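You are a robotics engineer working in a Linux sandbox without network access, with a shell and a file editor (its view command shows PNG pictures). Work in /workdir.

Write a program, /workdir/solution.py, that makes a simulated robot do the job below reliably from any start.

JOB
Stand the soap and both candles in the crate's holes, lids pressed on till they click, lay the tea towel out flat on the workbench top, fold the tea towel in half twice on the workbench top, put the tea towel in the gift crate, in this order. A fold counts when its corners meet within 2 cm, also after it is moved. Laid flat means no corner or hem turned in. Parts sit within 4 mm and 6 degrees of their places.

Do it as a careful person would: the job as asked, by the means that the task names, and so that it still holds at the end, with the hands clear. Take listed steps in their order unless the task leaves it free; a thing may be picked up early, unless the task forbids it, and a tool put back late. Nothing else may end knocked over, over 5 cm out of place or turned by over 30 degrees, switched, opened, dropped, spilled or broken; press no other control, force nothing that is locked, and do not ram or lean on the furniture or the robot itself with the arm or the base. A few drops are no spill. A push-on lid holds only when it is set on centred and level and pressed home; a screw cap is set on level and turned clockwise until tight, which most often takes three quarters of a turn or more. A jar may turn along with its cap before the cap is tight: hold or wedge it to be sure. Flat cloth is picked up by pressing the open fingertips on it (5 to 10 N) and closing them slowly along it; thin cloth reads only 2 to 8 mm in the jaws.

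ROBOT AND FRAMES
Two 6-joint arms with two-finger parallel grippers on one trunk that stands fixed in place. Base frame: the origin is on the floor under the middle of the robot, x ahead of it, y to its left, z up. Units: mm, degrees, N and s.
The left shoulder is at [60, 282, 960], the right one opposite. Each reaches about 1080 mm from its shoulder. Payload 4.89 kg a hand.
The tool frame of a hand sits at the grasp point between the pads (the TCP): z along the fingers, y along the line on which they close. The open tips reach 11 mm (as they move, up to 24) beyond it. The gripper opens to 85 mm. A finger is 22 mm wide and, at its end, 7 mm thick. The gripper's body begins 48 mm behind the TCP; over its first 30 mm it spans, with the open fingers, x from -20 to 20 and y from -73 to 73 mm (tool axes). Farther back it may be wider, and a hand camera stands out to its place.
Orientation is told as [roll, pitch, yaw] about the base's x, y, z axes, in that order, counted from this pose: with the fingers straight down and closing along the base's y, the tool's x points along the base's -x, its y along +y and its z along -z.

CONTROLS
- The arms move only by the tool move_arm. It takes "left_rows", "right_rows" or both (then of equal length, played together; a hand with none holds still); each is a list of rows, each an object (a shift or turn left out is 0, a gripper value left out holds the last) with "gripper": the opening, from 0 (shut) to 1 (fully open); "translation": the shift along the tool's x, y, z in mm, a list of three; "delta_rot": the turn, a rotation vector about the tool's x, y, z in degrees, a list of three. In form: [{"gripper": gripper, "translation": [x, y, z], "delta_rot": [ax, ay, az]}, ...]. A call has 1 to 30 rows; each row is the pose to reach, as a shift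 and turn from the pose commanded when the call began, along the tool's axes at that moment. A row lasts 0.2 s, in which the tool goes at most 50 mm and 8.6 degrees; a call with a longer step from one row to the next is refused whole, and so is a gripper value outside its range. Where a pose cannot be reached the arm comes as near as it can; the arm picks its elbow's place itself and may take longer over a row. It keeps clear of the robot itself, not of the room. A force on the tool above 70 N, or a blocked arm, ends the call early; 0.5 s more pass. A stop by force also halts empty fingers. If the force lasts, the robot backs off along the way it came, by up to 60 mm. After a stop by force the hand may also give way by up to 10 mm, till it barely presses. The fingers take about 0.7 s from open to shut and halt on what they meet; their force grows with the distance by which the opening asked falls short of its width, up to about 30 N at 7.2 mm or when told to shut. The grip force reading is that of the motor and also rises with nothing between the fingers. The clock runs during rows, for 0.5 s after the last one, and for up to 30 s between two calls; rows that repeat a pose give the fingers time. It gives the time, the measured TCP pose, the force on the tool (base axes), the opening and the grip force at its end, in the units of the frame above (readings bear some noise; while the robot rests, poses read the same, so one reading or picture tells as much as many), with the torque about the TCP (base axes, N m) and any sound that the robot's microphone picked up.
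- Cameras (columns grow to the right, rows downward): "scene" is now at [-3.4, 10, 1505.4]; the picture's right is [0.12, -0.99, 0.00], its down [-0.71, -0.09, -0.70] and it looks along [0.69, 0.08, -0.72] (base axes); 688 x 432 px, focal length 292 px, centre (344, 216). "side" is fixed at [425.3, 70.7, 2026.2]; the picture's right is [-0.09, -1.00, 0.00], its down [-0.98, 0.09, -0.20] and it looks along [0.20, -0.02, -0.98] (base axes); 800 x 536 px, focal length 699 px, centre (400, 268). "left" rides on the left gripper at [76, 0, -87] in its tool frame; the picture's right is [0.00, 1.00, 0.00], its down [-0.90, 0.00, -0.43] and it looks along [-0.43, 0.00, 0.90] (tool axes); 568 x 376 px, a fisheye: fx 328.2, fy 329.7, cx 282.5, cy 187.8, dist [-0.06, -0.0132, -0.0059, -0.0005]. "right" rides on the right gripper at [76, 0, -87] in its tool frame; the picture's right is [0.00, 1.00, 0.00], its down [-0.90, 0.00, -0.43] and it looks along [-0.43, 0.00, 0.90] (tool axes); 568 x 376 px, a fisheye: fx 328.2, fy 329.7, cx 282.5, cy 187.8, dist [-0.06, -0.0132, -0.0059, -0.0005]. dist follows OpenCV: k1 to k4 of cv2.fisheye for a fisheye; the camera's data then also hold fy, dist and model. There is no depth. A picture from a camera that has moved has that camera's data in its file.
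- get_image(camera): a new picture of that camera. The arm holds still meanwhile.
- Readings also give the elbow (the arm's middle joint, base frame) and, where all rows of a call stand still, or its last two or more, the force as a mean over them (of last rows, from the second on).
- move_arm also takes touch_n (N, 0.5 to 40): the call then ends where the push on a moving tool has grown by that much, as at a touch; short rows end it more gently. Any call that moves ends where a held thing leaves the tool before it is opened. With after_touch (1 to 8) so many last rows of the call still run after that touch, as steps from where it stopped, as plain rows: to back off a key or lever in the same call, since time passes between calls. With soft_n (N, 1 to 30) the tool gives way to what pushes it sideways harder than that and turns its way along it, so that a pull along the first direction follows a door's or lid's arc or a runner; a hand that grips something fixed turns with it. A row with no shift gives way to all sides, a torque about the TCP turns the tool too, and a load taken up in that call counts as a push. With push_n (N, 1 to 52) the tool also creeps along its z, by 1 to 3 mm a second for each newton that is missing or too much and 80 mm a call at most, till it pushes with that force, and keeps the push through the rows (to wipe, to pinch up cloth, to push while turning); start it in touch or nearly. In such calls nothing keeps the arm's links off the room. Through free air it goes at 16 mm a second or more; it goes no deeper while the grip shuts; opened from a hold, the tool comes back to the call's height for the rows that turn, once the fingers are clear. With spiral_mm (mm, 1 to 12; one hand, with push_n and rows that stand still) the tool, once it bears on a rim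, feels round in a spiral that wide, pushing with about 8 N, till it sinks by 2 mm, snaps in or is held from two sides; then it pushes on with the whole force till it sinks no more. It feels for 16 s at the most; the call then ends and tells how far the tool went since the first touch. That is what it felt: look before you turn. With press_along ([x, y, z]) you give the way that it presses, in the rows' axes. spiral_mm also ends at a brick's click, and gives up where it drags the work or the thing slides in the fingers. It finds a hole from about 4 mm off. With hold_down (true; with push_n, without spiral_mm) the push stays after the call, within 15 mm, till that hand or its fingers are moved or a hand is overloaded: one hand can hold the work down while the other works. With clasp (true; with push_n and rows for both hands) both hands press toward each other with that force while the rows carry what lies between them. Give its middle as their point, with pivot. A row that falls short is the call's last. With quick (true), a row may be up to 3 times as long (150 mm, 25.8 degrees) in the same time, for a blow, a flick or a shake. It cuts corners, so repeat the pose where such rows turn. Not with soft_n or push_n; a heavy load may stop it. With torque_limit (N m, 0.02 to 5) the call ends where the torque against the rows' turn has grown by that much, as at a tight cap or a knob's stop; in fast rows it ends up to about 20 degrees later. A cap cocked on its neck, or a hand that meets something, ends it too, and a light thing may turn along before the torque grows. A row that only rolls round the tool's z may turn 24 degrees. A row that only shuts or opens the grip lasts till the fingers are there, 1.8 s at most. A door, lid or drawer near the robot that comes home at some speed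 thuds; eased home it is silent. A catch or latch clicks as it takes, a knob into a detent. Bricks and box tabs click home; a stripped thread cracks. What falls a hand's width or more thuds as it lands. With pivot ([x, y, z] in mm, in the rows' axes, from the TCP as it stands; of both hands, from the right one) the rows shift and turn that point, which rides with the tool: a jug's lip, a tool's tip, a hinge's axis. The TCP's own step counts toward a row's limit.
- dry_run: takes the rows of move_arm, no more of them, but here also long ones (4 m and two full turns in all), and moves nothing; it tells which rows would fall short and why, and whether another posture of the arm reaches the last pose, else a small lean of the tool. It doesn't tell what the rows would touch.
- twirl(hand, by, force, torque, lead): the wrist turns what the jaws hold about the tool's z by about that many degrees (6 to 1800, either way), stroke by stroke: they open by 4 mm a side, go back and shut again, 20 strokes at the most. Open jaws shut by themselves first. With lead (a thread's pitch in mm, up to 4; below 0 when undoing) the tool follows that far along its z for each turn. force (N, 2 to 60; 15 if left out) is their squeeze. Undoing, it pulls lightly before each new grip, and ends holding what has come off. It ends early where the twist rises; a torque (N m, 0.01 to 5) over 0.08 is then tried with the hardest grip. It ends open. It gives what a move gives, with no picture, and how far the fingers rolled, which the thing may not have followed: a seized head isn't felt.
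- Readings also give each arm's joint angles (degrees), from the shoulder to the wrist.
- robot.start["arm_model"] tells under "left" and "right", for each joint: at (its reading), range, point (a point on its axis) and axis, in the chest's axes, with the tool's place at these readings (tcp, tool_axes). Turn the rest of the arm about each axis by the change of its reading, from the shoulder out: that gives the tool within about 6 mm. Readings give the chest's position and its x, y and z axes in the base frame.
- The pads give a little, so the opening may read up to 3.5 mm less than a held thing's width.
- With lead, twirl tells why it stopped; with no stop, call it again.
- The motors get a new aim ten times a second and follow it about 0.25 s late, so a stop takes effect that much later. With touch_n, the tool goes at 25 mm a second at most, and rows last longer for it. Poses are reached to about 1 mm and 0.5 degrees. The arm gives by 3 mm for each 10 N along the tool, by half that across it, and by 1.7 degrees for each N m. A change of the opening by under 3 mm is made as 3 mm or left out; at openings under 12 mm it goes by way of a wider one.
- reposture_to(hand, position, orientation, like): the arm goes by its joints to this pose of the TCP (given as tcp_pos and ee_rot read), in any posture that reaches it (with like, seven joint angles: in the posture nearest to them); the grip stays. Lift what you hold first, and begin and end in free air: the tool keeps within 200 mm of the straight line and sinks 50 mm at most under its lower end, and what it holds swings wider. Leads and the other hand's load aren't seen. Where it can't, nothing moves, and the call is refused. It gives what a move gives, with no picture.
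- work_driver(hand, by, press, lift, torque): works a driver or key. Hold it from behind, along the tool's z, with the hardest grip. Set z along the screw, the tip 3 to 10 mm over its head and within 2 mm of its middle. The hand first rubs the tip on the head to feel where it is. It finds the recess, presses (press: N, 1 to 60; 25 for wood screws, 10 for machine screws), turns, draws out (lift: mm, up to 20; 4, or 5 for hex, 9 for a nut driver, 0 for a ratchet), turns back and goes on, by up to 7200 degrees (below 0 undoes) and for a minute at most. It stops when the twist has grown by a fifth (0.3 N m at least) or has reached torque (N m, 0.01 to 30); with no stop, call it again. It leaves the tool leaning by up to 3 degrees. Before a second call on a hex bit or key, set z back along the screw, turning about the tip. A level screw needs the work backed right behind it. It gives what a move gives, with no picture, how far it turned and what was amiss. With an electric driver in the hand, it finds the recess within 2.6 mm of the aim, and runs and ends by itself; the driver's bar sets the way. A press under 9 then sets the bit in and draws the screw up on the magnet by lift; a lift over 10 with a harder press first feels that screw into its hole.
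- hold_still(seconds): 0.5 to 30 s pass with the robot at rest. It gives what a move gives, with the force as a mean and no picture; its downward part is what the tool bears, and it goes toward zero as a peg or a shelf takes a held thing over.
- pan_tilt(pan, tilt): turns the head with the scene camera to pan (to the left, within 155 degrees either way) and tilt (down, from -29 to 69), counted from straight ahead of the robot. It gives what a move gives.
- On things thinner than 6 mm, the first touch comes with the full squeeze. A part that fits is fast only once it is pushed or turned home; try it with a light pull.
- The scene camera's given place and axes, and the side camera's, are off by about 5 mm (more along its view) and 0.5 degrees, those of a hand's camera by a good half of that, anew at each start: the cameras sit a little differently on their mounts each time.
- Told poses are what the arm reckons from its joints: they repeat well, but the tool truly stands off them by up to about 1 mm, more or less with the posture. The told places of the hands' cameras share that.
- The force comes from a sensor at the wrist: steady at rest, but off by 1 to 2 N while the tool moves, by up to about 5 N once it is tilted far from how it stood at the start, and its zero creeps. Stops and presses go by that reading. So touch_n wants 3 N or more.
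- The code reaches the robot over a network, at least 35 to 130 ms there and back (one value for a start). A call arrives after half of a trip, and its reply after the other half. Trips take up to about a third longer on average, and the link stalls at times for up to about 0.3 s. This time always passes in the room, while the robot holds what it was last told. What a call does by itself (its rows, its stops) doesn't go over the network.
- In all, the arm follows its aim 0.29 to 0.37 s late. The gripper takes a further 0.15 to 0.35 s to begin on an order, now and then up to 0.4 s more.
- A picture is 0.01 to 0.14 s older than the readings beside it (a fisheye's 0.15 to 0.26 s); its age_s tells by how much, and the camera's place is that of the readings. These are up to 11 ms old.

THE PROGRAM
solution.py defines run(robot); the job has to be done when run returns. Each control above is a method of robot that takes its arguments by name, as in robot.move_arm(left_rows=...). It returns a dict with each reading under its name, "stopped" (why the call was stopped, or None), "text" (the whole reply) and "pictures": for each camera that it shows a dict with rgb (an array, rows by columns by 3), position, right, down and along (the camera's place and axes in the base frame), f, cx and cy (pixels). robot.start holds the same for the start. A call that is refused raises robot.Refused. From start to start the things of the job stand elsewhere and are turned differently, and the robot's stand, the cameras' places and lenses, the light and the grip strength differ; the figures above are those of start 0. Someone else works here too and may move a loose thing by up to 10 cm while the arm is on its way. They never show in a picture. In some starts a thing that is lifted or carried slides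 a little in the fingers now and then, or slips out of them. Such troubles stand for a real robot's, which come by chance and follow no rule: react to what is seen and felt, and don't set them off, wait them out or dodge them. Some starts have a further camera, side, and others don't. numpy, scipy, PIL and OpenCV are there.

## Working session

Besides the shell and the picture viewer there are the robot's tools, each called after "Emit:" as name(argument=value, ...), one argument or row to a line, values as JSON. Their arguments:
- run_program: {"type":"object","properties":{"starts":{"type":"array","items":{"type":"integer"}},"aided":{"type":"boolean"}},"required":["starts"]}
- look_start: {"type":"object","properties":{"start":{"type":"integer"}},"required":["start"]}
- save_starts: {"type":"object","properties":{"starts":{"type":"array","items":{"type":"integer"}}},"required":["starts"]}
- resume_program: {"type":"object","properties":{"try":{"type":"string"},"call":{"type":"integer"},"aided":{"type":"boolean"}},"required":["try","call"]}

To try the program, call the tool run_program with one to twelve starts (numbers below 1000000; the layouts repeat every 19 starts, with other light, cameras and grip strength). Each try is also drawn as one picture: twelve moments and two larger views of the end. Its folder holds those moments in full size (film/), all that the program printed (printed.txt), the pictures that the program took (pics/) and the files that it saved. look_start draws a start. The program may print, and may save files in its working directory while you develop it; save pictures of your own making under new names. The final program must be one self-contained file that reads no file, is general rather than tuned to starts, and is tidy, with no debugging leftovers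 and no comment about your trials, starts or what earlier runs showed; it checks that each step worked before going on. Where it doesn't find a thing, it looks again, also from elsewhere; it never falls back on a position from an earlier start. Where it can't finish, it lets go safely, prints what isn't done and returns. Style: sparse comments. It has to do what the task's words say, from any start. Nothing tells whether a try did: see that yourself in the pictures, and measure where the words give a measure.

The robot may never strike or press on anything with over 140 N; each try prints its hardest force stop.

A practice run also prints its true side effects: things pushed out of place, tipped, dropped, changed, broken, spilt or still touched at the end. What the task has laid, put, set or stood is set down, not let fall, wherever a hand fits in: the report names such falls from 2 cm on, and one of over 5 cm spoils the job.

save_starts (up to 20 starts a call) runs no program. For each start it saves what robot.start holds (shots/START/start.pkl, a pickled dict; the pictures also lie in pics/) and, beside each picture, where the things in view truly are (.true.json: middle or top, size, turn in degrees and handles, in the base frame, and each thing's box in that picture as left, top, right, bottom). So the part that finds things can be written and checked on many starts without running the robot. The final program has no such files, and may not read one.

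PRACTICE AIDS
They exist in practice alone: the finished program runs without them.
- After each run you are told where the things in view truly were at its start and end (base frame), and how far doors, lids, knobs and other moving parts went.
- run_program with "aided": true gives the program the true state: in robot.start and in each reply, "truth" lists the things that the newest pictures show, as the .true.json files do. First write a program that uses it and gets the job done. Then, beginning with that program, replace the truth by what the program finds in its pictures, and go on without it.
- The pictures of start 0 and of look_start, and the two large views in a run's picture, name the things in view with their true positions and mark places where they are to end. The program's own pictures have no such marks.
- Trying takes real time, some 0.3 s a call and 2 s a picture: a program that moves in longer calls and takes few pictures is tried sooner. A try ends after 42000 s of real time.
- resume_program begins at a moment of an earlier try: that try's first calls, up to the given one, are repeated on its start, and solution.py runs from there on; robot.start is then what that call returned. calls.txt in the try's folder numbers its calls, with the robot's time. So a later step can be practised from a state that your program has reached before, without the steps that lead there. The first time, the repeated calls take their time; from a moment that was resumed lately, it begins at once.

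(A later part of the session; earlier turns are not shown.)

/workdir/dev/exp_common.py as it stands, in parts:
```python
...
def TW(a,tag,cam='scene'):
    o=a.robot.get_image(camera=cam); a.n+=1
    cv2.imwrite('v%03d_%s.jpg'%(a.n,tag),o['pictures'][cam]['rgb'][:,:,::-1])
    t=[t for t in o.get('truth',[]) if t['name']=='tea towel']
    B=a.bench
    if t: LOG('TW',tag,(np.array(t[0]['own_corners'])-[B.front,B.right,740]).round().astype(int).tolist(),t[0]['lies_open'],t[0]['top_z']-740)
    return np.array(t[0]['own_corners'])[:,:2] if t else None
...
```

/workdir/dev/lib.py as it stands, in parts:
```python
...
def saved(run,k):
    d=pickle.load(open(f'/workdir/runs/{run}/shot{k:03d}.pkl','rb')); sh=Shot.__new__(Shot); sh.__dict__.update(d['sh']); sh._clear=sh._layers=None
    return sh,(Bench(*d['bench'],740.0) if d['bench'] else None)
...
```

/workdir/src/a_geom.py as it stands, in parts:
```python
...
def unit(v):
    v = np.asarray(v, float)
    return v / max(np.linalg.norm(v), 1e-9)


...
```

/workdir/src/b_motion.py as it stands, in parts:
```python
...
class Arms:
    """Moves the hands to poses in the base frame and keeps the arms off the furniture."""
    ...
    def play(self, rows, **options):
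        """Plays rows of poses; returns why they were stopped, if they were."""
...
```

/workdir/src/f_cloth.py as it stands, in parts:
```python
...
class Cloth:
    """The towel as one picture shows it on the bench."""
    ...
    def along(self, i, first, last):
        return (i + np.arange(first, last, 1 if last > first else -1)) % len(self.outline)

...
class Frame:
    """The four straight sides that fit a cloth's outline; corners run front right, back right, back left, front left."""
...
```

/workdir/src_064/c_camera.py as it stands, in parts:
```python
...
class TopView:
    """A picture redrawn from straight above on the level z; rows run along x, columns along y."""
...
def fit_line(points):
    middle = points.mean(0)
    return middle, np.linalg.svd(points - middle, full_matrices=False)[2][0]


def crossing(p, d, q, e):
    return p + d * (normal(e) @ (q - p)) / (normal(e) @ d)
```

```bash
cd /workdir; awk '{c=substr($2,2)+0} c>=620' runs/065_start72/log.txt | grep -v "shake\|slid\|wiped" | cut -c1-170 | head -48; echo; awk '{c=substr($2,2)+0} c>=738' runs/065_start67/log.txt | cut -c1-170 | head -20; grep -h "slack" runs/06[45]*/log.txt | awk '{print $(NF-1),$NF}' | tr '\n' ' '
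```

```text
1514 c622 span 416.0 True [[-1.0, -3.0, 0.0], [-0.0, 3.0, -0.0]] [2.9, 2.4]
1524 c626 TW before [[350, 555, 305], [349, 113, 277], [339, 143, 25], [343, 561, 129]] 0.1 313.0
1533 c630 TW midlay [[-24, 554, 9], [-30, 114, -13], [239, 140, 7], [129, 574, 16]] 0.7 31.0
1533 c630 open 271 [9.0, 40.9]
1545 c636 TW survey [[-26, 502, -114], [-11, 121, -77], [235, 140, 7], [129, 575, 16]] 0.7 24.0
1545 c636 draw back [[122.9, 552.5], [260.7, 556.5]] [[214.0, 156.7], [321.0, 152.7]]
1565 c645 TW survey [[-17, 558, -20], [20, 92, 1], [342, 137, 7], [269, 577, 16]] 1.0 16.0
1565 c645 draw back [[258.9, 558.9], [300.9, 562.9]] [[320.6, 151.4], [319.6, 147.4]]
1584 c654 TW survey [[4, 584, 1], [16, 115, 1], [339, 127, 7], [311, 579, 16]] 1.0 16.0
1584 c654 draw back [[295.1, 567.1], [311.1, 571.1]] [[318.6, 144.3], [320.6, 140.3]]
1602 c663 TW survey [[17, 590, 1], [15, 122, 1], [340, 122, 7], [325, 579, 16]] 1.0 16.0
1612 c667 TW brushed [[17, 590, 1], [15, 122, 1], [340, 122, 7], [338, 592, 10]] 1.0 10.0
1621 c673 TW survey [[17, 590, 1], [15, 122, 1], [340, 122, 7], [330, 584, 18]] 1.0 18.0
1621 c673 frame [14.8, 117.2] [328.1, 478.1, 325.1, 474.2] skew 0.6 stray 5.0 blunt [3.1, 1.0, 4.8, 4.9] hearts [3.0, 3.0, 4.1, 7.3]
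1621 c673 line -180 (0, 180) (-10, 10) (24, 35, (-10, 20))
1636 c678 edges 971 1.0
1650 c682 TW pinch [[18, 571, 1], [19, 140, 1], [344, 141, 7], [332, 564, 18]] 0.9 18.0
1660 c685 slack 5.8 [[3.1, -0.6, 0.6], [-2.4, 0.5, 0.2]] [1.9, 2.4]
1660 c686 TW hung [[38, 122, 31], [43, 112, 23], [346, 132, 27], [332, 160, 31]] 0.1 257.0
1671 c689 TW down [[13, 261, 4], [16, 255, 2], [342, 257, 7], [323, 272, 1]] 0.5 25.0
1682 c695 TW survey [[13, 261, 4], [16, 255, 2], [342, 257, 7], [323, 272, 1]] 0.5 17.0
1682 c695 frame [13.9, 250.1] [331.9, 238.1, 331.6, 240.3] skew 3.4 stray 2.6 blunt [4.4, 2.5, 0.2, 3.2] hearts [1.0, 2.2, inf, inf]
1699 c704 TW survey [[-32, 261, -7], [-28, 255, -7], [296, 251, 7], [277, 268, 1]] 0.5 14.0
1699 c704 edge [1.6, -4.6] 89.5 -2.3
1699 c704 line 90 (0, 0) (0, 0) (0, -10, (0, 0))
1707 c709 edges 1148 0.8
1720 c713 TW stood [[7, 278, 39], [10, 274, 44], [296, 252, 7], [277, 268, 1]] 0.5 44.0
1722 c715 TW pinch [[21, 273, 35], [24, 269, 41], [296, 252, 7], [277, 268, 1]] 0.5 41.0
1728 c717 slack 7.7 [[0.1, -2.5, -0.5], [0.2, 2.3, 0.5]] [2.4, 2.4]
1728 c718 TW hung [[127, 265, 143], [127, 261, 150], [296, 252, 8], [277, 268, 1]] 0.3 151.0
1733 c720 TW down [[265, 269, 35], [265, 265, 43], [308, 269, 18], [292, 280, 0]] 0.2 43.0
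1748 c726 TW survey [[302, 262, 10], [316, 263, 12], [311, 258, 6], [291, 274, 1]] 0.3 17.0
1748 c726 frame [145.2, 242.5] [173.5, 235.9, 166.2, 240.4] skew 3.0 stray 5.3 blunt [7.4, 2.2, 0.2, 3.8] hearts [7.2, 7.2, inf, inf]
1748 c726 creased 5.800000190734863
1751 c728 edges 540 1.0
1779 c738 TW survey [[57, 481, 9], [43, 481, 11], [48, 486, 6], [67, 469, 1]] 0.3 17.0
1779 c738 frame [41.5, 247.8] [163.9, 239.1, 170.2, 238.5] skew 0.1 stray 4.9 blunt [0.8, 1.4, 6.5, 3.1] hearts [6.3, 6.4, inf, inf]
1779 c738 creased 6.599999904632568
1796 c747 TW survey [[-24, 483, 1], [-38, 483, -7], [-31, 487, -10], [-9, 477, -12]] 0.3 12.0
1796 c747 edge [0.4, 3.8] 88.9 3.0
1796 c747 bring [0.0, 0.0]
1802 c750 line 90 (0, 0) (0, 0) (24, 24, (0, 0))
1809 c755 edges 622 0.9
1823 c759 TW stood [[14, 479, 41], [19, 473, 49], [11, 478, 43], [-3, 466, 21]] 0.2 55.0
1824 c761 TW pinch [[27, 481, 43], [30, 475, 53], [24, 480, 45], [15, 467, 21]] 0.2 54.0
1837 c764 slack 5.2 [[0.4, -4.0, 0.5], [0.0, 2.2, 0.5]] [4.0, 3.6]
1837 c765 TW hung [[255, 897, 232], [251, 892, 241], [253, 896, 230], [263, 883, 207]] 0.1 244.0
1843 c767 TW down [[112, 899, 46], [107, 894, 55], [109, 898, 44], [119, 885, 21]] 0.2 57.0

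1765 c739 TW survey [[46, 487, 6], [61, 485, 11], [45, 487, 2], [44, 487, 5]] 0.3 17.0
1765 c739 frame [44.8, 251.4] [164.1, 241.8, 163.2, 240.0] skew 1.7 stray 1.9 blunt [0.9, 2.8, 1.6, 1.8] hearts [4.5, 5.7, inf, inf]
1765 c739 creased 13.100000381469727
1776 c743 wiped [[1.0, 0.1, 5.3], [1.0, -0.2, 3.6]] [[1.0, 0.0, 6.0], [1.0, -0.0, 6.0]]
1783 c748 TW survey [[-32, 488, -17], [-27, 485, -2], [-22, 487, -27], [-24, 487, -27]] 0.2 15.0
1783 c748 edge [-0.8, -1.6] 88.7 3.8
1783 c748 bring [0.0, 0.0]
1789 c751 slide [0.1, -0.1] -0.0
1789 c751 line 90 (0, 0) (0, 10) (12, 24, (0, 10))
1796 c756 edges 488 1.0
1810 c760 TW stood [[12, 475, 54], [25, 473, 44], [-30, 484, -20], [-2, 479, 22]] 0.2 54.0
1811 c762 TW pinch [[28, 477, 52], [29, 474, 51], [-38, 482, -5], [16, 479, 20]] 0.2 55.0
1825 c765 slack 12.6 [[0.5, -2.2, -0.3], [-0.2, 1.1, -0.1]] [4.0, 10.4]
1825 c766 TW hung [[243, 904, 243], [245, 901, 244], [219, 766, 31], [250, 907, 209]] 0.1 246.0
1831 c768 TW down [[91, 905, 52], [93, 902, 54], [215, 816, 7], [105, 907, 21]] 0.2 58.0
1847 c776 TW packed [[70, 907, 28], [74, 908, 33], [216, 817, 7], [79, 906, 7]] 0.2 33.0
1847 c776 frame [67.6, 79.2] [166.1, 242.5, 150.4, 234.8] skew 7.0 stray 5.4 blunt [1.7, 5.3, 7.2, 1.3] hearts [2.0, 4.5, inf, inf]
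1850 c779 slide [-0.2, -0.2] -0.1
[2.0, 2.4] [2.4, 2.4] [4.1, 4.1] [2.0, 2.4] [2.4, 2.4] [4.1, 4.1] [1.9, 2.6] [2.6, 2.6] [2.4, 2.4] [1.9, 1.9] [2.3, 1.9] [1.9, 2.3] [2.7, 2.3] [2.5, 1.6] [2.5, 2.8] [4.3, 4.0] [2.1, 2.1] [2.3, 2.8] [2.1, 2.3] [2.1, 2.3] [2.3, 2.3] [1.9, 1.9] [2.5, 2.8] [2.4, 2.4] [2.7, 2.4] [4.5, 10.8] [2.4, 2.4] [2.7, 2.4] [4.5, 10.5] [2.4, 2.0] [2.4, 2.4] [4.4, 4.1] [1.9, 2.3] [2.3, 2.3] [2.3, 2.0] [2.3, 2.3] [5.3, 7.6] [2.0, 2.3] [2.3, 2.3] [5.9, 8.6] [2.0, 2.0] [2.0, 2.3] [2.3, 2.3] [4.0, 4.0] [2.5, 2.1] [2.9, 2.9] [4.0, 4.8] [1.9, 2.4] [2.4, 2.4] [2.9, 2.4] [4.0, 10.4] [2.4, 2.4] [2.8, 2.4] [2.4, 2.4] [2.4, 2.8] [2.4, 2.0] [2.8, 2.8] [4.0, 4.4] [1.9, 1.9] [2.4, 2.4] [1.9, 2.4] [2.4, 2.4] [4.0, 3.6] [1.9, 2.4] [2.7, 2.4] [4.1, 4.1] [2.4, 2.4] [2.8, 2.8] [4.5, 6.6] [1.9, 2.4] [2.4, 2.4] [4.3, 4.3] [2.0, 2.4] [2.7, 2.4] 
```

```bash
cd /workdir; cat dev/pm.py; ls runs/065_start67 | grep -i "v7[4-9]\|shot7[4-9]" | tr '\n' ' '; python3 dev/pm.py 3 560 065_start67:756,755,760,766,776 065_start72:775
```

```text
import sys,glob,cv2,numpy as np,re
# pm.py cols width run:c,c ...
cols,w=int(sys.argv[1]),int(sys.argv[2]); ims=[]
for a in sys.argv[3:]:
    r,ks=a.split(':')
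    for k in ks.split(','):
        f=sorted(glob.glob('/workdir/runs/%s/v*.jpg'%r),key=lambda x:abs(int(re.findall(r'/v(\d+)_',x)[0])-int(k)))[0]
        ims.append(cv2.putText(cv2.resize(cv2.imread(f),(w,w*2//3),interpolation=cv2.INTER_AREA),r[-2:]+' '+f.split('/')[-1][1:-4],(5,20),0,0.6,(0,255,0),2))
while len(ims)%cols: ims.append(ims[0]*0)
cv2.imwrite('/workdir/viz/m.png',np.vstack([np.hstack(ims[i:i+cols]) for i in range(0,len(ims),cols)]))
shot747.pkl shot751.pkl shot755.pkl shot756.pkl shot773.pkl shot775.pkl shot779.pkl v748_survey.jpg v760_stood.jpg v762_pinch.jpg v766_hung.jpg v768_down.jpg v776_packed.jpg 
```

View /workdir/viz/m.png

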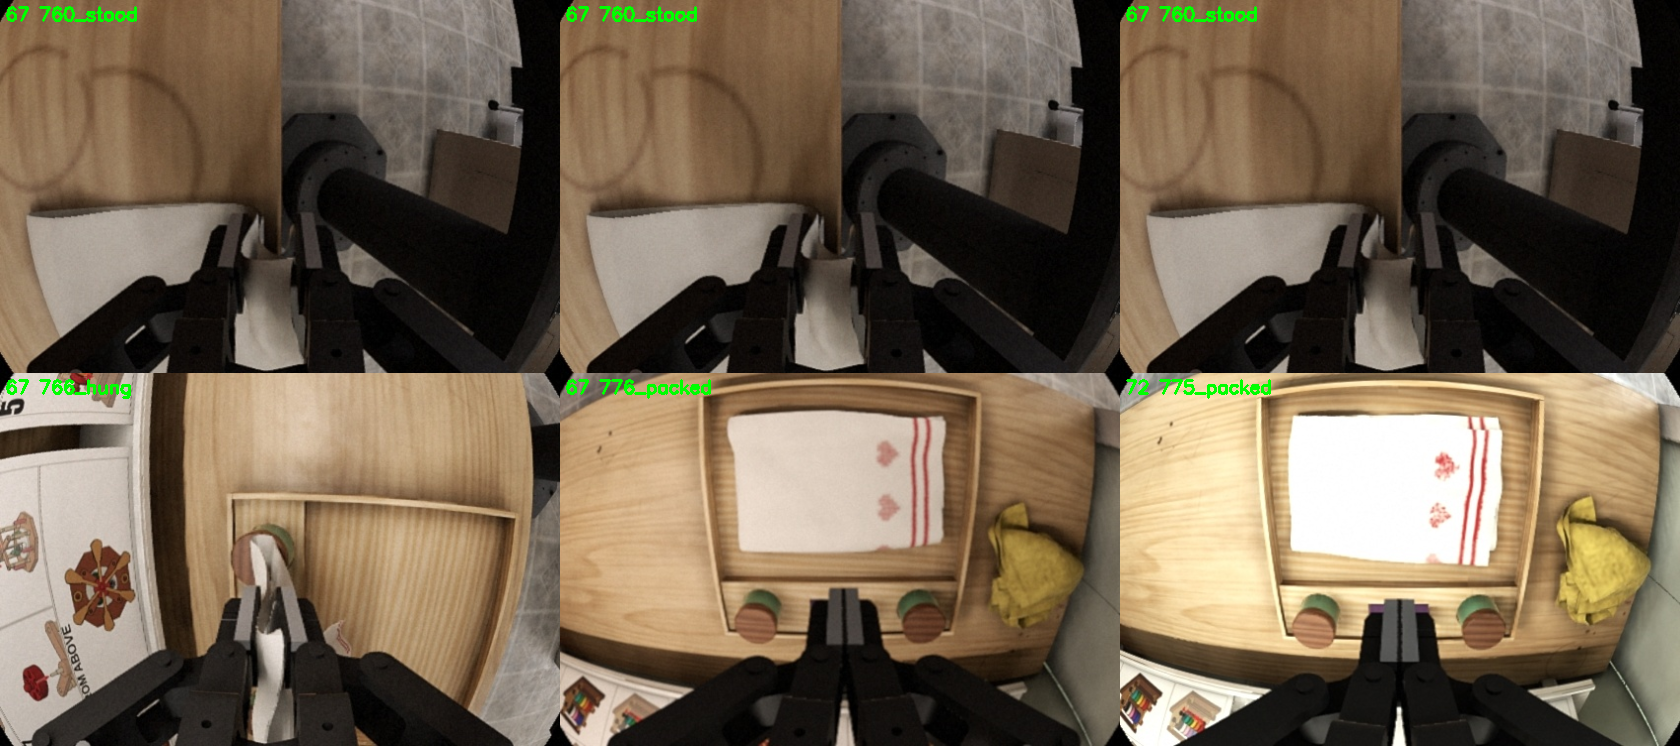

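```bash
cd /workdir; cat > dev/hid.py <<'EOF'
import sys,re,glob,ast,numpy as np
def cs(l): return np.array(ast.literal_eval(l[l.index('[['):l.index(']]')+2]),float)
for r in sys.argv[1:]:
  for d in sorted(glob.glob('/workdir/runs/%s_start*'%r)):
    L=open(d+'/log.txt').read().splitlines(); flat=None; st=0; hung=None
    for l in L:
        w=l.split(' ',3)+['']
        if ' TW survey' in l:
            c=cs(l)
            if st==2:
                o=[]
                for a,b in ((0,1),(3,2)):
                    if flat[a,1]<flat[b,1]: a,b=b,a   # a = left = bottom
                    o.append((flat[a,0],'z%2d/%2d %-10s h%-14s'%(flat[a,2],flat[b,2],str((c[a]-c[b])[:2].astype(int).tolist()).replace(' ',''),str((hung[a]-hung[b]).astype(int).tolist()).replace(' ','')),np.linalg.norm((c[a]-c[b])[:2])))
                o.sort(); print(r,d[-2:],fc,'F',o[0][1],'B',o[1][1],'*'*(max(o[0][2],o[1][2])>18)); st=0
            last=c; lc=w[1]
        if w[2]=='line' and abs(abs(int(w[3].split()[0]))-90)>45: flat=last; fc=lc; st=1
        if ' TW hung' in l and st==1: hung=cs(l)
        if ' TW down' in l and st==1: st=2
        if w[2]=='TROUBLE' and st==1: st=0
EOF
python3 dev/hid.py 052 055 064 065
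```

```text
Traceback (most recent call last):
  File "/workdir/dev/hid.py", line 15, in <module>
    o.sort(); print(r,d[-2:],fc,'F',o[0][1],'B',o[1][1],'*'*(max(o[0][2],o[1][2])>18)); st=0
                                                        ~~~^^~~~~~~~~~~~~~~~~~~~~~~~~
TypeError: can't multiply sequence by non-int of type 'numpy.bool'
```

```bash
cd /workdir; sed -i "s/'\*'\*(max/'*'*int(max/" dev/hid.py; python3 dev/hid.py 052 055 064 065
```

```text
052 19 c690 F z 6/ 1 [-7,-1]    h[-8,18,-13]    B z12/ 1 [-7,0]     h[-5,6,-5]      
052 20 c193 F z 1/ 4 [-2,4]     h[6,6,-3]       B z 1/ 1 [-1,0]     h[3,14,-9]      
052 20 c343 F z 1/ 1 [-3,4]     h[1,0,-2]       B z 1/ 1 [-2,0]     h[-2,16,-9]     
052 20 c510 F z 1/ 1 [-2,-4]    h[-45,54,-20]   B z 1/ 1 [1,-4]     h[-5,38,-9]     
052 20 c620 F z 3/ 1 [1,-16]    h[-3,6,-26]     B z 5/ 5 [6,-6]     h[1,36,-10]     
052 20 c807 F z 4/ 5 [-10,-2]   h[-14,0,-5]     B z 4/ 1 [-9,2]     h[-12,8,-5]     
052 22 c494 F z 3/ 6 [2,0]      h[0,26,-6]      B z 2/ 1 [6,0]      h[8,12,-7]      
052 23 c292 F z 2/ 2 [8,6]      h[12,28,0]      B z 5/15 [14,0]     h[18,37,-3]     
052 24 c742 F z 1/13 [-18,6]    h[-12,-2,-4]    B z 7/ 1 [-16,4]    h[-22,16,-12]   *
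052 26 c193 F z 1/ 2 [0,2]      h[-3,15,-7]     B z 1/ 1 [-2,0]     h[-3,0,-7]      
052 27 c679 F z 1/ 1 [6,1]      h[14,22,-7]     B z 1/ 1 [20,-3]    h[26,-4,-5]     *
052 27 c832 F z 1/ 2 [12,-11]   h[22,5,-14]     B z 4/ 7 [14,-2]    h[14,24,-8]     
052 28 c194 F z 3/ 1 [-2,4]     h[-2,14,-3]     B z13/ 1 [-20,14]   h[0,12,-4]      *
052 28 c768 F z 1/ 9 [-4,4]     h[-4,8,-6]      B z 5/ 5 [-4,0]     h[-4,14,-8]     
052 28 c928 F z 2/ 1 [-8,2]     h[-14,2,-6]     B z 4/ 1 [-10,-4]   h[-10,-4,-10]   
052 29 c218 F z 1/ 6 [2,2]      h[8,3,-7]       B z 1/ 1 [6,2]      h[6,24,-8]      
055 21 c252 F z 3/11 [2,0]      h[8,28,-9]      B z10/ 3 [4,8]      h[2,20,2]       
055 22 c198 F z 2/ 1 [-2,-16]   h[-10,0,-17]    B z 2/ 1 [2,-8]     h[2,8,-16]      
055 22 c344 F z 1/ 4 [-10,6]    h[-2,6,-6]      B z 2/ 2 [-6,-4]    h[-6,10,-9]     
055 25 c196 F z 1/ 3 [-29,-12]  h[-20,8,-20]    B z 1/ 2 [3,-4]     h[4,0,-8]       *
055 25 c435 F z 1/ 1 [-4,4]     h[-4,12,-4]     B z 1/ 1 [-3,-2]    h[-5,2,-8]      
055 29 c210 F z 1/ 5 [2,2]      h[2,5,-8]       B z 2/ 1 [2,2]      h[2,34,-10]     
055 31 c244 F z 1/ 1 [14,-14]   h[16,26,-22]    B z 2/ 1 [18,4]     h[16,26,-7]     *
055 32 c200 F z 1/ 1 [-5,1]     h[-4,12,-7]     B z 5/ 1 [-2,-2]    h[-2,1,-10]     
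055 34 c195 F z 2/ 5 [-3,4]     h[0,8,-5]       B z 2/ 1 [-2,2]     h[-6,10,-8]     
055 34 c325 F z 2/ 2 [2,5]      h[4,20,-8]      B z 1/ 1 [2,3]      h[-2,1,-6]      
055 35 c277 F z 1/ 2 [-41,-12]  h[-23,6,-20]    B z 6/ 5 [10,8]     h[10,18,3]      *
055 37 c191 F z 2/ 4 [-4,0]     h[8,15,-3]      B z 1/ 1 [-2,-4]    h[-4,9,-6]      
055 38 c194 F z 1/ 1 [1,1]      h[6,8,-9]       B z 1/ 1 [-3,0]     h[0,5,-8]       
064 40 c189 F z 3/ 2 [-2,3]     h[10,11,-10]    B z 4/ 1 [-3,1]     h[-4,15,-8]     
064 40 c408 F z 5/ 2 [-13,1]    h[-14,14,-8]    B z 1/ 1 [-6,-1]    h[-9,4,-9]      
064 41 c185 F z 3/ 3 [-6,4]     h[2,12,-6]      B z 1/ 1 [-6,-2]    h[-10,4,-10]    
064 42 c563 F z 3/ 1 [-8,26]    h[4,8,-5]       B z 6/ 1 [-10,6]    h[2,18,-3]      *
064 45 c286 F z 2/ 3 [-4,11]    h[-8,2,-6]      B z 1/ 1 [-6,0]     h[-2,5,-7]      
064 45 c580 F z 1/ 1 [10,-4]    h[6,6,-6]       B z11/21 [14,3]     h[12,30,-7]     
064 46 c192 F z 1/ 1 [-2,6]     h[4,12,-6]      B z 1/ 1 [-2,2]     h[0,4,1]        
064 47 c199 F z 2/ 1 [-10,4]    h[-4,6,-5]      B z 7/ 1 [-10,-6]   h[-12,4,-15]    
064 47 c355 F z 1/12 [-4,10]    h[18,20,-6]     B z 3/ 1 [0,-2]     h[4,22,-7]      
064 47 c595 F z 1/ 2 [2,2]      h[4,16,-2]      B z 8/22 [8,-8]     h[0,26,-12]     
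064 49 c494 F z 2/ 3 [4,2]      h[8,6,-7]       B z 2/ 1 [8,10]     h[14,2,-1]      
064 50 c201 F z 5/ 1 [2,0]      h[8,10,-7]      B z 6/ 1 [3,4]      h[4,12,-4]      
064 50 c405 F z 1/ 2 [4,2]      h[9,-4,-8]      B z10/ 4 [8,6]      h[2,24,2]       
064 51 c200 F z 1/ 2 [-4,1]     h[-8,8,-7]      B z 2/ 1 [-2,-2]    h[0,2,-10]      
064 54 c273 F z 1/ 4 [18,-8]    h[30,30,-15]    B z 2/ 1 [18,10]    h[18,10,-4]     *
064 54 c479 F z 1/ 1 [16,-18]   h[34,-8,-26]    B z 1/ 5 [18,0]     h[18,14,-4]     *
065 58 c191 F z 1/ 3 [0,0]      h[4,2,-8]       B z 1/ 1 [0,2]      h[0,16,-7]      
065 59 c192 F z 1/ 1 [-3,4]     h[4,8,-6]       B z 2/ 1 [-2,-2]    h[-4,16,-11]    
065 62 c228 F z 3/ 6 [-9,4]     h[-6,24,-7]     B z 1/ 1 [-8,-2]    h[-9,6,-11]     
065 62 c348 F z 3/ 4 [-3,4]     h[11,10,-2]     B z 1/ 1 [-3,0]     h[-4,2,-8]      
065 63 c201 F z 1/ 3 [-8,4]     h[-10,3,-1]     B z 2/ 2 [-6,1]     h[-8,3,-7]      
065 67 c352 F z 3/ 4 [-10,7]    h[-14,3,-4]     B z 7/ 1 [-10,-3]   h[-16,-3,-21]   
065 67 c674 F z 5/ 1 [2,2]      h[6,16,-5]      B z 1/ 2 [1,1]      h[5,0,-4]       
065 69 c295 F z 9/ 1 [14,-16]   h[19,2,-22]     B z 3/ 1 [17,2]     h[17,16,-2]     *
065 69 c464 F z 7/ 1 [0,0]      h[1,6,-5]       B z 2/ 1 [1,2]      h[6,8,-2]       
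065 71 c229 F z 1/ 1 [-15,24]   h[-16,18,15]    B z 5/ 1 [-16,-6]   h[-16,24,-12]   *
065 71 c418 F z 1/ 1 [-5,4]     h[1,4,-6]       B z 6/ 1 [-2,2]     h[-2,28,-1]     
065 72 c194 F z 3/ 3 [-6,6]     h[-10,37,-1]    B z 1/ 1 [-8,-6]    h[-12,4,-16]    
065 72 c673 F z 1/ 1 [-3,6]     h[-5,10,8]      B z18/ 7 [-19,15]   h[-14,28,4]     *
065 73 c206 F z 1/ 1 [-4,7]     h[2,17,-8]      B z 5/ 1 [-6,5]     h[-8,7,1]       
065 74 c201 F z 2/ 7 [-1,1]     h[13,24,-1]     B z 2/ 1 [1,2]      h[0,24,-3]      
065 75 c196 F z 1/ 3 [0,0]      h[13,12,-3]     B z 1/ 3 [2,-2]     h[4,16,-5]      
065 76 c374 F z 2/ 1 [9,1]      h[21,30,-1]     B z 3/ 6 [10,10]    h[7,20,3]       
```

```bash
cd /workdir; cat dev/lib.py | head -40; cat > dev/curl.py <<'EOF'
from lib import *
g=Arms.play.__globals__; g['LOG']=lambda *a:None
cases=[('052_start19',690,2,12),('052_start28',194,2,13),('064_start45',580,2,11),('065_start72',673,2,18),('052_start23',292,1,15),('064_start45',580,1,21),('064_start47',595,1,22),('064_start50',405,2,10),('065_start58',191,2,1),('065_start59',192,2,2),('065_start71',418,2,6),('065_start73',206,2,5)]
ims=[]
for r,c,k,z in cases:
    sh,B=saved(r,c-1); F=Frame(Cloth(sh,B)); p=F.corners[k]
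    v=TopView(sh,p-[70,55],p+[30,55],741,0.4).rgb.clip(0,255).astype(np.uint8)[::-1,::-1,::-1].copy()
    ims.append(cv2.putText(v,'%s z%d b%.1f'%(r[-2:],z,F.blunt[k]),(5,20),0,0.6,(255,0,0),2))
cv2.imwrite('/workdir/viz/m.png',np.vstack([np.hstack(ims[i:i+6]) for i in (0,6)]))
EOF
PYTHONPATH=dev:$PYTHONPATH python3 dev/curl.py
```

```text
import glob,json,pickle,sys,os
sys.path.insert(0,'/workdir/dev')
exec(''.join(open(f).read() for f in sorted(glob.glob('/workdir/src/[a-z]_*.py'))))
from room import things
LOG=lambda *a:None
def rot_of(r): return Rotation.from_euler('xyz',r,degrees=True).as_matrix()@FINGERS_DOWN
def start_shot(s,cam):
    st=pickle.load(open(f'/workdir/shots/{s}/start.pkl','rb'))
    poses={h:(np.array(st[h+'_tcp_pos']),rot_of(st[h+'_ee_rot'])) for h in HANDS}
    return Shot(st['pictures'][cam],poses,{h:st[h+'_finger_gap'] for h in HANDS},cam if cam in HANDS else None)
def true_bench(s):
    b=[t for t in things(s%19) if t['name']=='workbench top'][0]['top']
    return Bench(b[0]-229.5,b[1]-590,740.0)
def file_shot(path,gap=85):
    c=json.load(open(path.replace('.png','.json'))); c['rgb']=cv2.imread(path)[:,:,::-1].copy()
    cam=path.split('_')[-1][:-4]
    if cam not in HANDS: return Shot(c)
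    A=np.column_stack([c[k] for k in('right','down','along')]); M=np.array([[0,1,0],[-.9025,0,-.4307],[-.4307,0,.9025]]).T
    R=A@M.T; p=np.array(c['position'])-R@[76,0,-87]
    return Shot(c,{cam:(p,R)},{cam:gap},cam)
def draw_cloth(cl,marks=(),ymax=760):
    v=cl.view; im=v.rgb.clip(0,255).astype(np.uint8).copy(); im[~cl.seen]//=2
    f=lambda p:tuple(int(round(t)) for t in ((np.array(p[:2])-v.low)/v.step)[::-1])
    if cl.found:
        for p,r in zip(cl.outline[::2],cl.real[::2]): cv2.circle(im,f(p),0,(0,160,0) if r else (255,0,255))
        for c in cl.corners:
            cv2.circle(im,f(c.tip),5,(0,0,255) if c.true else (255,255,0),1)
            if c.true:
                cv2.line(im,f(c.tip),f(c.tip+c.hem*c.run),(255,0,0)); cv2.line(im,f(c.tip),f(c.tip+c.edge*c.run),(0,0,255))
    for m in marks: cv2.drawMarker(im,f(m),(0,255,255),0,8)
    return np.ascontiguousarray(im[:,:ymax][::-1,::-1])
def sheet(ims,cols,path='/workdir/viz/m.png',labels=None,scale=1):
    h=max(i.shape[0] for i in ims);w=max(i.shape[1] for i in ims)
    W=np.zeros((h*((len(ims)+cols-1)//cols),w*min(cols,len(ims)),3),np.uint8)
    for k,i in enumerate(ims):
        W[k//cols*h:k//cols*h+i.shape[0],k%cols*w:k%cols*w+i.shape[1]]=i
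        if labels: cv2.putText(W,str(labels[k]),(k%cols*w+4,k//cols*h+18),0,0.55/min(scale,1),(0,255,255),1 if scale>0.7 else 2)
    if scale!=1: W=cv2.resize(W,None,fx=scale,fy=scale,interpolation=cv2.INTER_AREA if scale<1 else cv2.INTER_CUBIC)
    cv2.imwrite(path,W[:,:,::-1])
def saved(run,k):
```

View /workdir/viz/m.png

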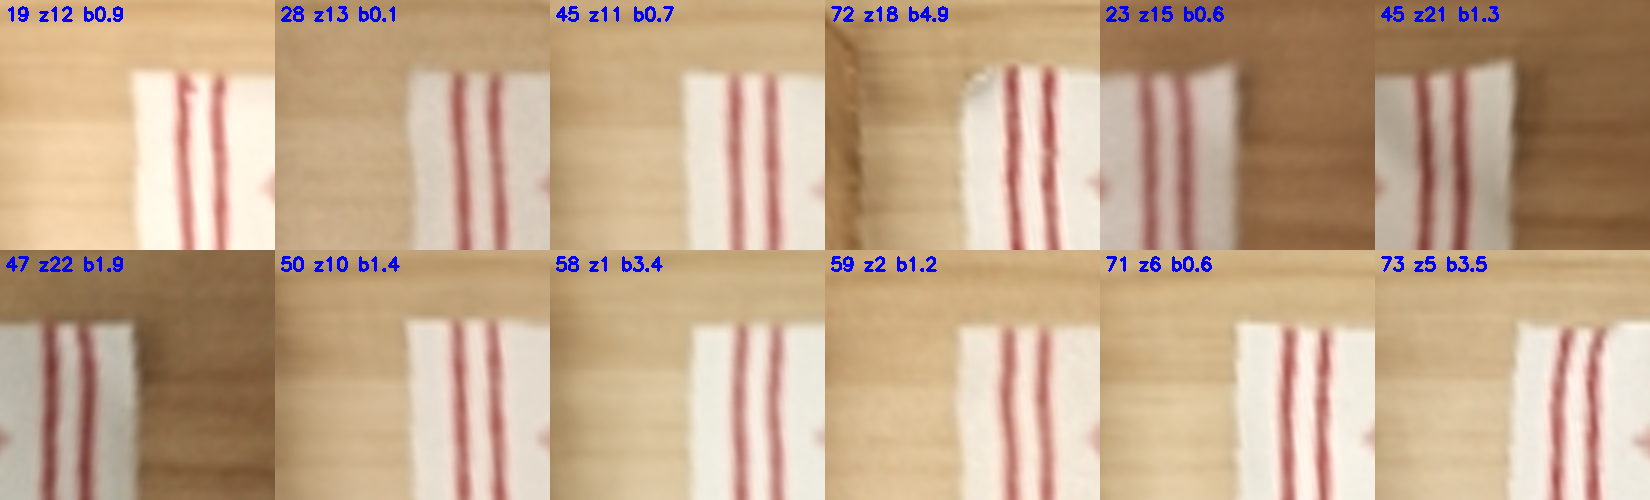

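```bash
cd /workdir; cat > dev/curl2.py <<'EOF'
from lib import *
import ast
g=Arms.play.__globals__; g['LOG']=lambda *a:None
def cs(l): return np.array(ast.literal_eval(l[l.index('[['):l.index(']]')+2]),float)
rows=[]
for d in sorted(glob.glob('/workdir/runs/0[56][245]_start*')):
    if not os.path.exists(d+'/log.txt'): continue
    L=open(d+'/log.txt').read().splitlines()
    for l in L:
        w=l.split(' ',3)+['']
        if ' TW survey' in l: last=cs(l); lc=int(w[1][1:])
        if w[2]=='line' and abs(abs(int(w[3].split()[0]))-90)>45:
            try: sh,B=saved(d.split('/')[-1],lc-1)
            except Exception: continue
            C=Cloth(sh,B); F=Frame(C)
            for k,p in enumerate(F.corners):
                t=last[np.argmin(np.linalg.norm(last[:,:2]+[B.front,B.right]-p,axis=1))]
                i=np.argmin(np.linalg.norm(C.outline-p,axis=1))
                ls=[fit_line(C.outline[C.along(i,s*14,s*50)]) for s in (1,-1)]
                q=crossing(*ls[0],*ls[1]); lb=np.linalg.norm(C.outline-q,axis=1).min()
                ret=(t[:2]+[B.front,B.right]-p)@unit(F.corners.mean(0)-p)
                rows.append((d[-11:],lc,k,F.blunt[k],lb,ret,t[2]))
pickle.dump(rows,open('/tmp/rows.pkl','wb'))
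for ks in ((1,2),(0,3)):
    R=[r for r in rows if r[2] in ks]; print(len(R),np.percentile([r[3] for r in R],[50,90,97]),np.percentile([r[4] for r in R],[50,90,97]))
    for r in sorted(R,key=lambda r:-r[4])[:8]+sorted(R,key=lambda r:-r[5])[:5]: print(' %s c%d k%d blunt %.1f local %.1f retreat %.0f z %.0f'%r)
EOF
PYTHONPATH=dev:$PYTHONPATH python3 dev/curl2.py
```

```text
138 [1.98828713 3.78992285 4.86213538] [2.43060075 4.06076038 5.66241032]
 052_start27 c679 k1 blunt 4.0 local 7.5 retreat 4 z 1
 065_start72 c673 k2 blunt 4.9 local 7.4 retreat 15 z 18
 055_start29 c210 k1 blunt 6.7 local 6.0 retreat 6 z 1
 055_start25 c435 k1 blunt 5.0 local 5.8 retreat 3 z 1
 052_start29 c218 k1 blunt 7.4 local 5.7 retreat 6 z 1
 052_start20 c510 k1 blunt 3.9 local 5.1 retreat 6 z 1
 064_start42 c284 k2 blunt 2.7 local 5.0 retreat 1 z 1
 055_start22 c344 k1 blunt 2.9 local 4.4 retreat 2 z 2
 065_start72 c673 k2 blunt 4.9 local 7.4 retreat 15 z 18
 064_start47 c595 k1 blunt 1.9 local 2.6 retreat 15 z 22
 052_start23 c292 k1 blunt 0.6 local 1.1 retreat 10 z 15
 064_start45 c580 k1 blunt 1.3 local 3.1 retreat 10 z 21
 064_start47 c595 k2 blunt 2.7 local 1.7 retreat 8 z 8
138 [3.31376271 4.95447858 5.75645199] [2.22941533 3.69498175 4.12427832]
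 052_start19 c690 k0 blunt 4.7 local 4.6 retreat 5 z 1
 052_start28 c928 k0 blunt 3.7 local 4.3 retreat 6 z 1
 065_start58 c191 k0 blunt 3.5 local 4.2 retreat 1 z 3
 065_start62 c348 k3 blunt 3.1 local 4.1 retreat 2 z 3
 065_start73 c206 k3 blunt 4.0 local 4.1 retreat 5 z 1
 065_start76 c374 k3 blunt 4.5 local 4.1 retreat 7 z 2
 052_start20 c343 k0 blunt 5.2 local 4.1 retreat 3 z 1
 064_start42 c563 k3 blunt 4.2 local 3.9 retreat 5 z 3
 055_start21 c252 k0 blunt 3.2 local 3.2 retreat 8 z 11
 055_start38 c194 k3 blunt 4.3 local 3.4 retreat 8 z 1
 064_start54 c273 k0 blunt 4.1 local 1.2 retreat 8 z 4
 065_start75 c196 k0 blunt 4.0 local 1.3 retreat 8 z 3
 064_start45 c286 k0 blunt 4.5 local 3.1 retreat 7 z 3
```

```bash
cd /workdir; for s in 76 72 71 67; do echo $s; grep -h "TW hang\| end \|pinched right" runs/065_start$s/log.txt | awk '/pinched/{p=$NF} /TW hang/{h=$0} / end /{print p,h,$4,$5,$6}' | cut -c1-150; done; grep -h shake runs/065*/log.txt | awk '{print $NF}' | sort | uniq -c; python3 dev/pm.py 3 560 065_start76:457,518,605 065_start72:277,351 065_start71:333
```

```text
76
2.4 273 c132 TW hang [[151, 329, 321], [245, 335, 56], [197, 358, 140], [192, 307, 583]] 0.1 604.0 [239.0, 330.0, 56.0]
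6.0 473 c207 TW hang [[157, 379, 115], [211, 285, 511], [233, 274, 422], [182, 327, 92]] 0.1 591.0 [155.0, 330.0, 96.0]
3.6 630 c269 TW hang [[229, 321, 439], [203, 377, 92], [227, 347, 110], [192, 280, 522]] 0.1 575.0 [201.0, 330.0, 48.0]
6.5 1068 c457 TW hang [[175, 331, 565], [169, 341, 573], [250, 337, 265], [235, 368, 278]] 0.1 575.0 [145.0, 330.0, 180.0]
7.1 1187 c494 TW hang [[213, 352, 199], [203, 382, 203], [127, 283, 357], [114, 276, 365]] 0.1 583.0 [211.0, 330.0, 194.0]
2.4 1259 c518 TW hang [[177, 338, 557], [192, 341, 560], [233, 332, 293], [228, 356, 283]] 0.1 574.0 [91.0, 330.0, 208.0]
6.5 1430 c579 TW hang [[188, 395, 265], [159, 415, 268], [151, 380, 440], [186, 326, 431]] 0.1 606.0 [155.0, 330.0, 270.0]
5.6 1505 c605 TW hang [[172, 298, 567], [190, 308, 566], [200, 293, 322], [173, 305, 286]] 0.1 588.0 [173.0, 330.0, 238.0]
4.4 1623 c643 TW hang [[189, 356, 218], [154, 336, 201], [213, 313, 353], [185, 273, 392]] 0.1 582.0 [155.0, 330.0, 210.0]
6.8 1794 c706 TW hang [[211, 328, 471], [222, 288, 408], [181, 256, 487], [163, 317, 416]] 0.1 578.0 [105.0, 330.0, 336.0]
4.4 1903 c742 TW hang [[161, 410, 255], [133, 372, 244], [190, 359, 363], [190, 305, 430]] 0.1 588.0 [127.0, 330.0, 244.0]
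2.7 1974 c768 TW hang [[159, 382, 131], [201, 335, 516], [195, 301, 355], [197, 315, 77]] 0.1 582.0 [199.0, 330.0, 90.0]
72
7.2 232 c114 TW hang [[173, 349, 327], [242, 290, 46], [174, 367, 124], [173, 291, 588]] 0.1 598.0 [231.0, 330.0, 68.0]
6.5 604 c277 TW hang [[123, 352, 297], [151, 340, 275], [172, 347, 578], [192, 325, 561]] 0.1 578.0 [197.0, 330.0, 218.0]
8.8 716 c313 TW hang [[231, 398, 387], [221, 403, 474], [222, 397, 253], [169, 368, 239]] 0.1 600.0 [229.0, 330.0, 252.0]
6.8 830 c351 TW hang [[114, 299, 303], [162, 301, 300], [190, 314, 566], [179, 328, 558]] 0.1 582.0 [189.0, 330.0, 236.0]
1.2 989 c418 TW hang [[155, 358, 379], [160, 313, 80], [176, 414, 117], [147, 374, 475]] 0.1 567.0 [179.0, 330.0, 76.0]
8.8 1207 c504 TW hang [[150, 362, 67], [195, 331, 396], [168, 305, 607], [176, 349, 184]] 0.1 616.0 [131.0, 330.0, 58.0]
1.9 1373 c569 TW hang [[115, 380, 16], [182, 294, 286], [179, 313, 564], [215, 392, 126]] 0.1 568.0 [109.0, 330.0, 6.0]
71
3.2 217 c111 TW hang [[158, 314, 330], [201, 412, 64], [245, 348, 155], [182, 312, 567]] 0.1 579.0 [207.0, 330.0, 6.0]
2.8 729 c333 TW hang [[146, 338, 326], [220, 358, 31], [186, 300, 135], [161, 320, 563]] 0.1 584.0 [215.0, 330.0, 16.0]
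67
3.2 191 c101 TW hang [[145, 345, 319], [235, 356, 62], [157, 292, 140], [182, 320, 569]] 0.1 583.0 [239.0, 330.0, 66.0]
3.2 343 c164 TW hang [[172, 349, 591], [241, 373, 139], [191, 343, 103], [142, 314, 462]] 0.1 591.0 [233.0, 330.0, 100.0]
1.9 413 c187 TW hang [[184, 306, 59], [225, 310, 427], [191, 300, 427], [117, 375, 57]] 0.1 563.0 [113.0, 330.0, 34.0]
5.6 598 c258 TW hang [[214, 243, 368], [237, 341, 69], [171, 325, 163], [167, 302, 592]] 0.1 609.0 [239.0, 330.0, 72.0]
2.4 1049 c457 TW hang [[168, 307, 586], [174, 339, 137], [134, 370, 42], [180, 348, 282]] 0.1 586.0 [129.0, 330.0, 10.0]
2.4 1146 c495 TW hang [[221, 358, 51], [242, 302, 372], [159, 272, 534], [199, 308, 98]] 0.1 581.0 [227.0, 330.0, 38.0]
11.2 1361 c575 TW hang [[203, 289, 382], [230, 338, 68], [210, 373, 133], [182, 309, 564]] 0.1 595.0 [219.0, 330.0, 56.0]
    135 12
```

View /workdir/viz/m.png

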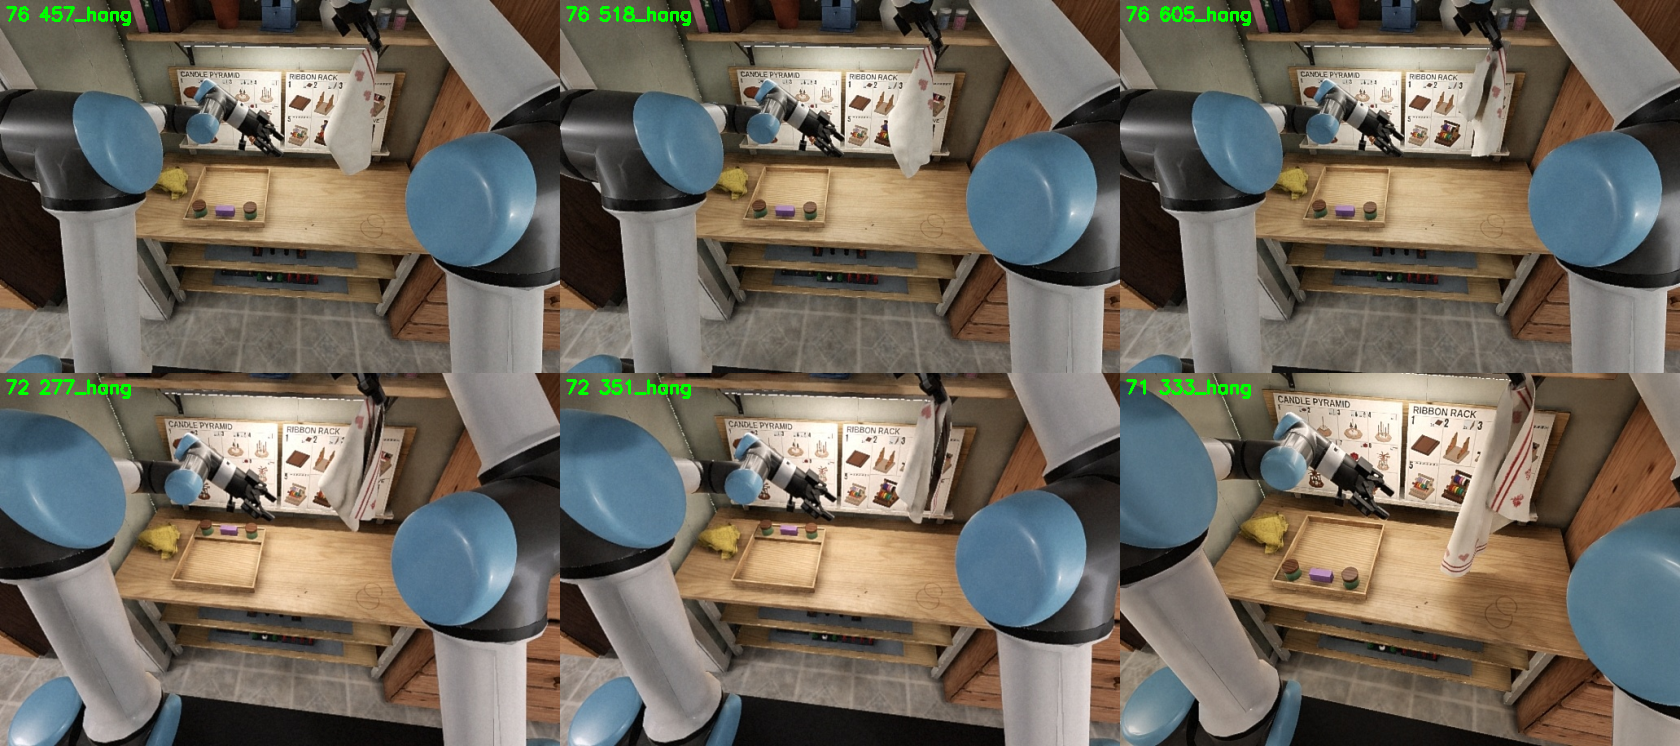

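```bash
cd /workdir; cat > dev/gaps.py <<'EOF'
import sys,re,glob,ast,numpy as np
def cs(l): return np.array(ast.literal_eval(l[l.index('[['):l.index(']]')+2]),float)
H=[];S=[];Ly=[]
for r in sys.argv[1:]:
  for d in sorted(glob.glob('/workdir/runs/%s_start*'%r)):
    L=open(d+'/log.txt').read().splitlines(); g={}; diag=False
    for i,l in enumerate(L):
        w=l.split()
        if w[2]=='pinched': g[w[3]]=(float(w[4]),float(w[-1]))
        if w[2]=='end' and w[3]!='None': H.append((*g['right'],570-float(w[5][:-1]))); diag=True
        if w[2]=='apex' and diag: S.append((*g['left'],g['right'][1],sp)); diag=False; fresh=True
        if w[2]=='span': sp=float(w[3])
        if ' TW before' in l and fresh:
            z=np.sort(cs(l)[:,2]); Ly.append((g['left'][1],g['right'][1],z[1])); fresh=False
H,S,Ly=map(np.array,(H,S,Ly))
for wd in (42,55):
  for a,b in ((0,3.4),(3.4,5),(5,7),(7,30)):
    m=(H[:,0]==wd)&(H[:,1]>=a)&(H[:,1]<b); n=(S[:,0]==wd)&(S[:,1]>=a)&(S[:,1]<b)
    print(wd,a,b,'hang',m.sum(),(H[m,2]>490).sum(),'| left diag',n.sum(),(S[n,3]>500).sum(),np.median(S[n,3]) if n.any() else 0)
mx=Ly[:,:2].max(1)
for a,b in ((0,3.4),(3.4,5),(5,7),(7,30)):
    m=(mx>=a)&(mx<b); print('lay',a,b,m.sum(),(Ly[m,2]<45).sum())
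EOF
python3 dev/gaps.py 055 064 065; grep -h pinched runs/06[45]*/log.txt | awk '{w=$5; n[w]++; if($NF<1) z[w]++} END{for(k in n) print k,n[k],z[k]}'
```

```text
42 0 3.4 hang 57 45 | left diag 44 34 538.6500000000001
42 3.4 5 hang 8 4 | left diag 4 4 531.25
42 5 7 hang 20 10 | left diag 14 9 532.1
42 7 30 hang 11 6 | left diag 10 7 521.55
55 0 3.4 hang 14 9 | left diag 8 6 518.65
55 3.4 5 hang 12 2 | left diag 1 1 511.0
55 5 7 hang 10 2 | left diag 7 4 526.9
55 7 30 hang 15 3 | left diag 4 1 488.65
lay 0 3.4 48 33
lay 3.4 5 11 4
lay 5 7 14 4
lay 7 30 17 6
42.0 210 1
55.0 68 
```

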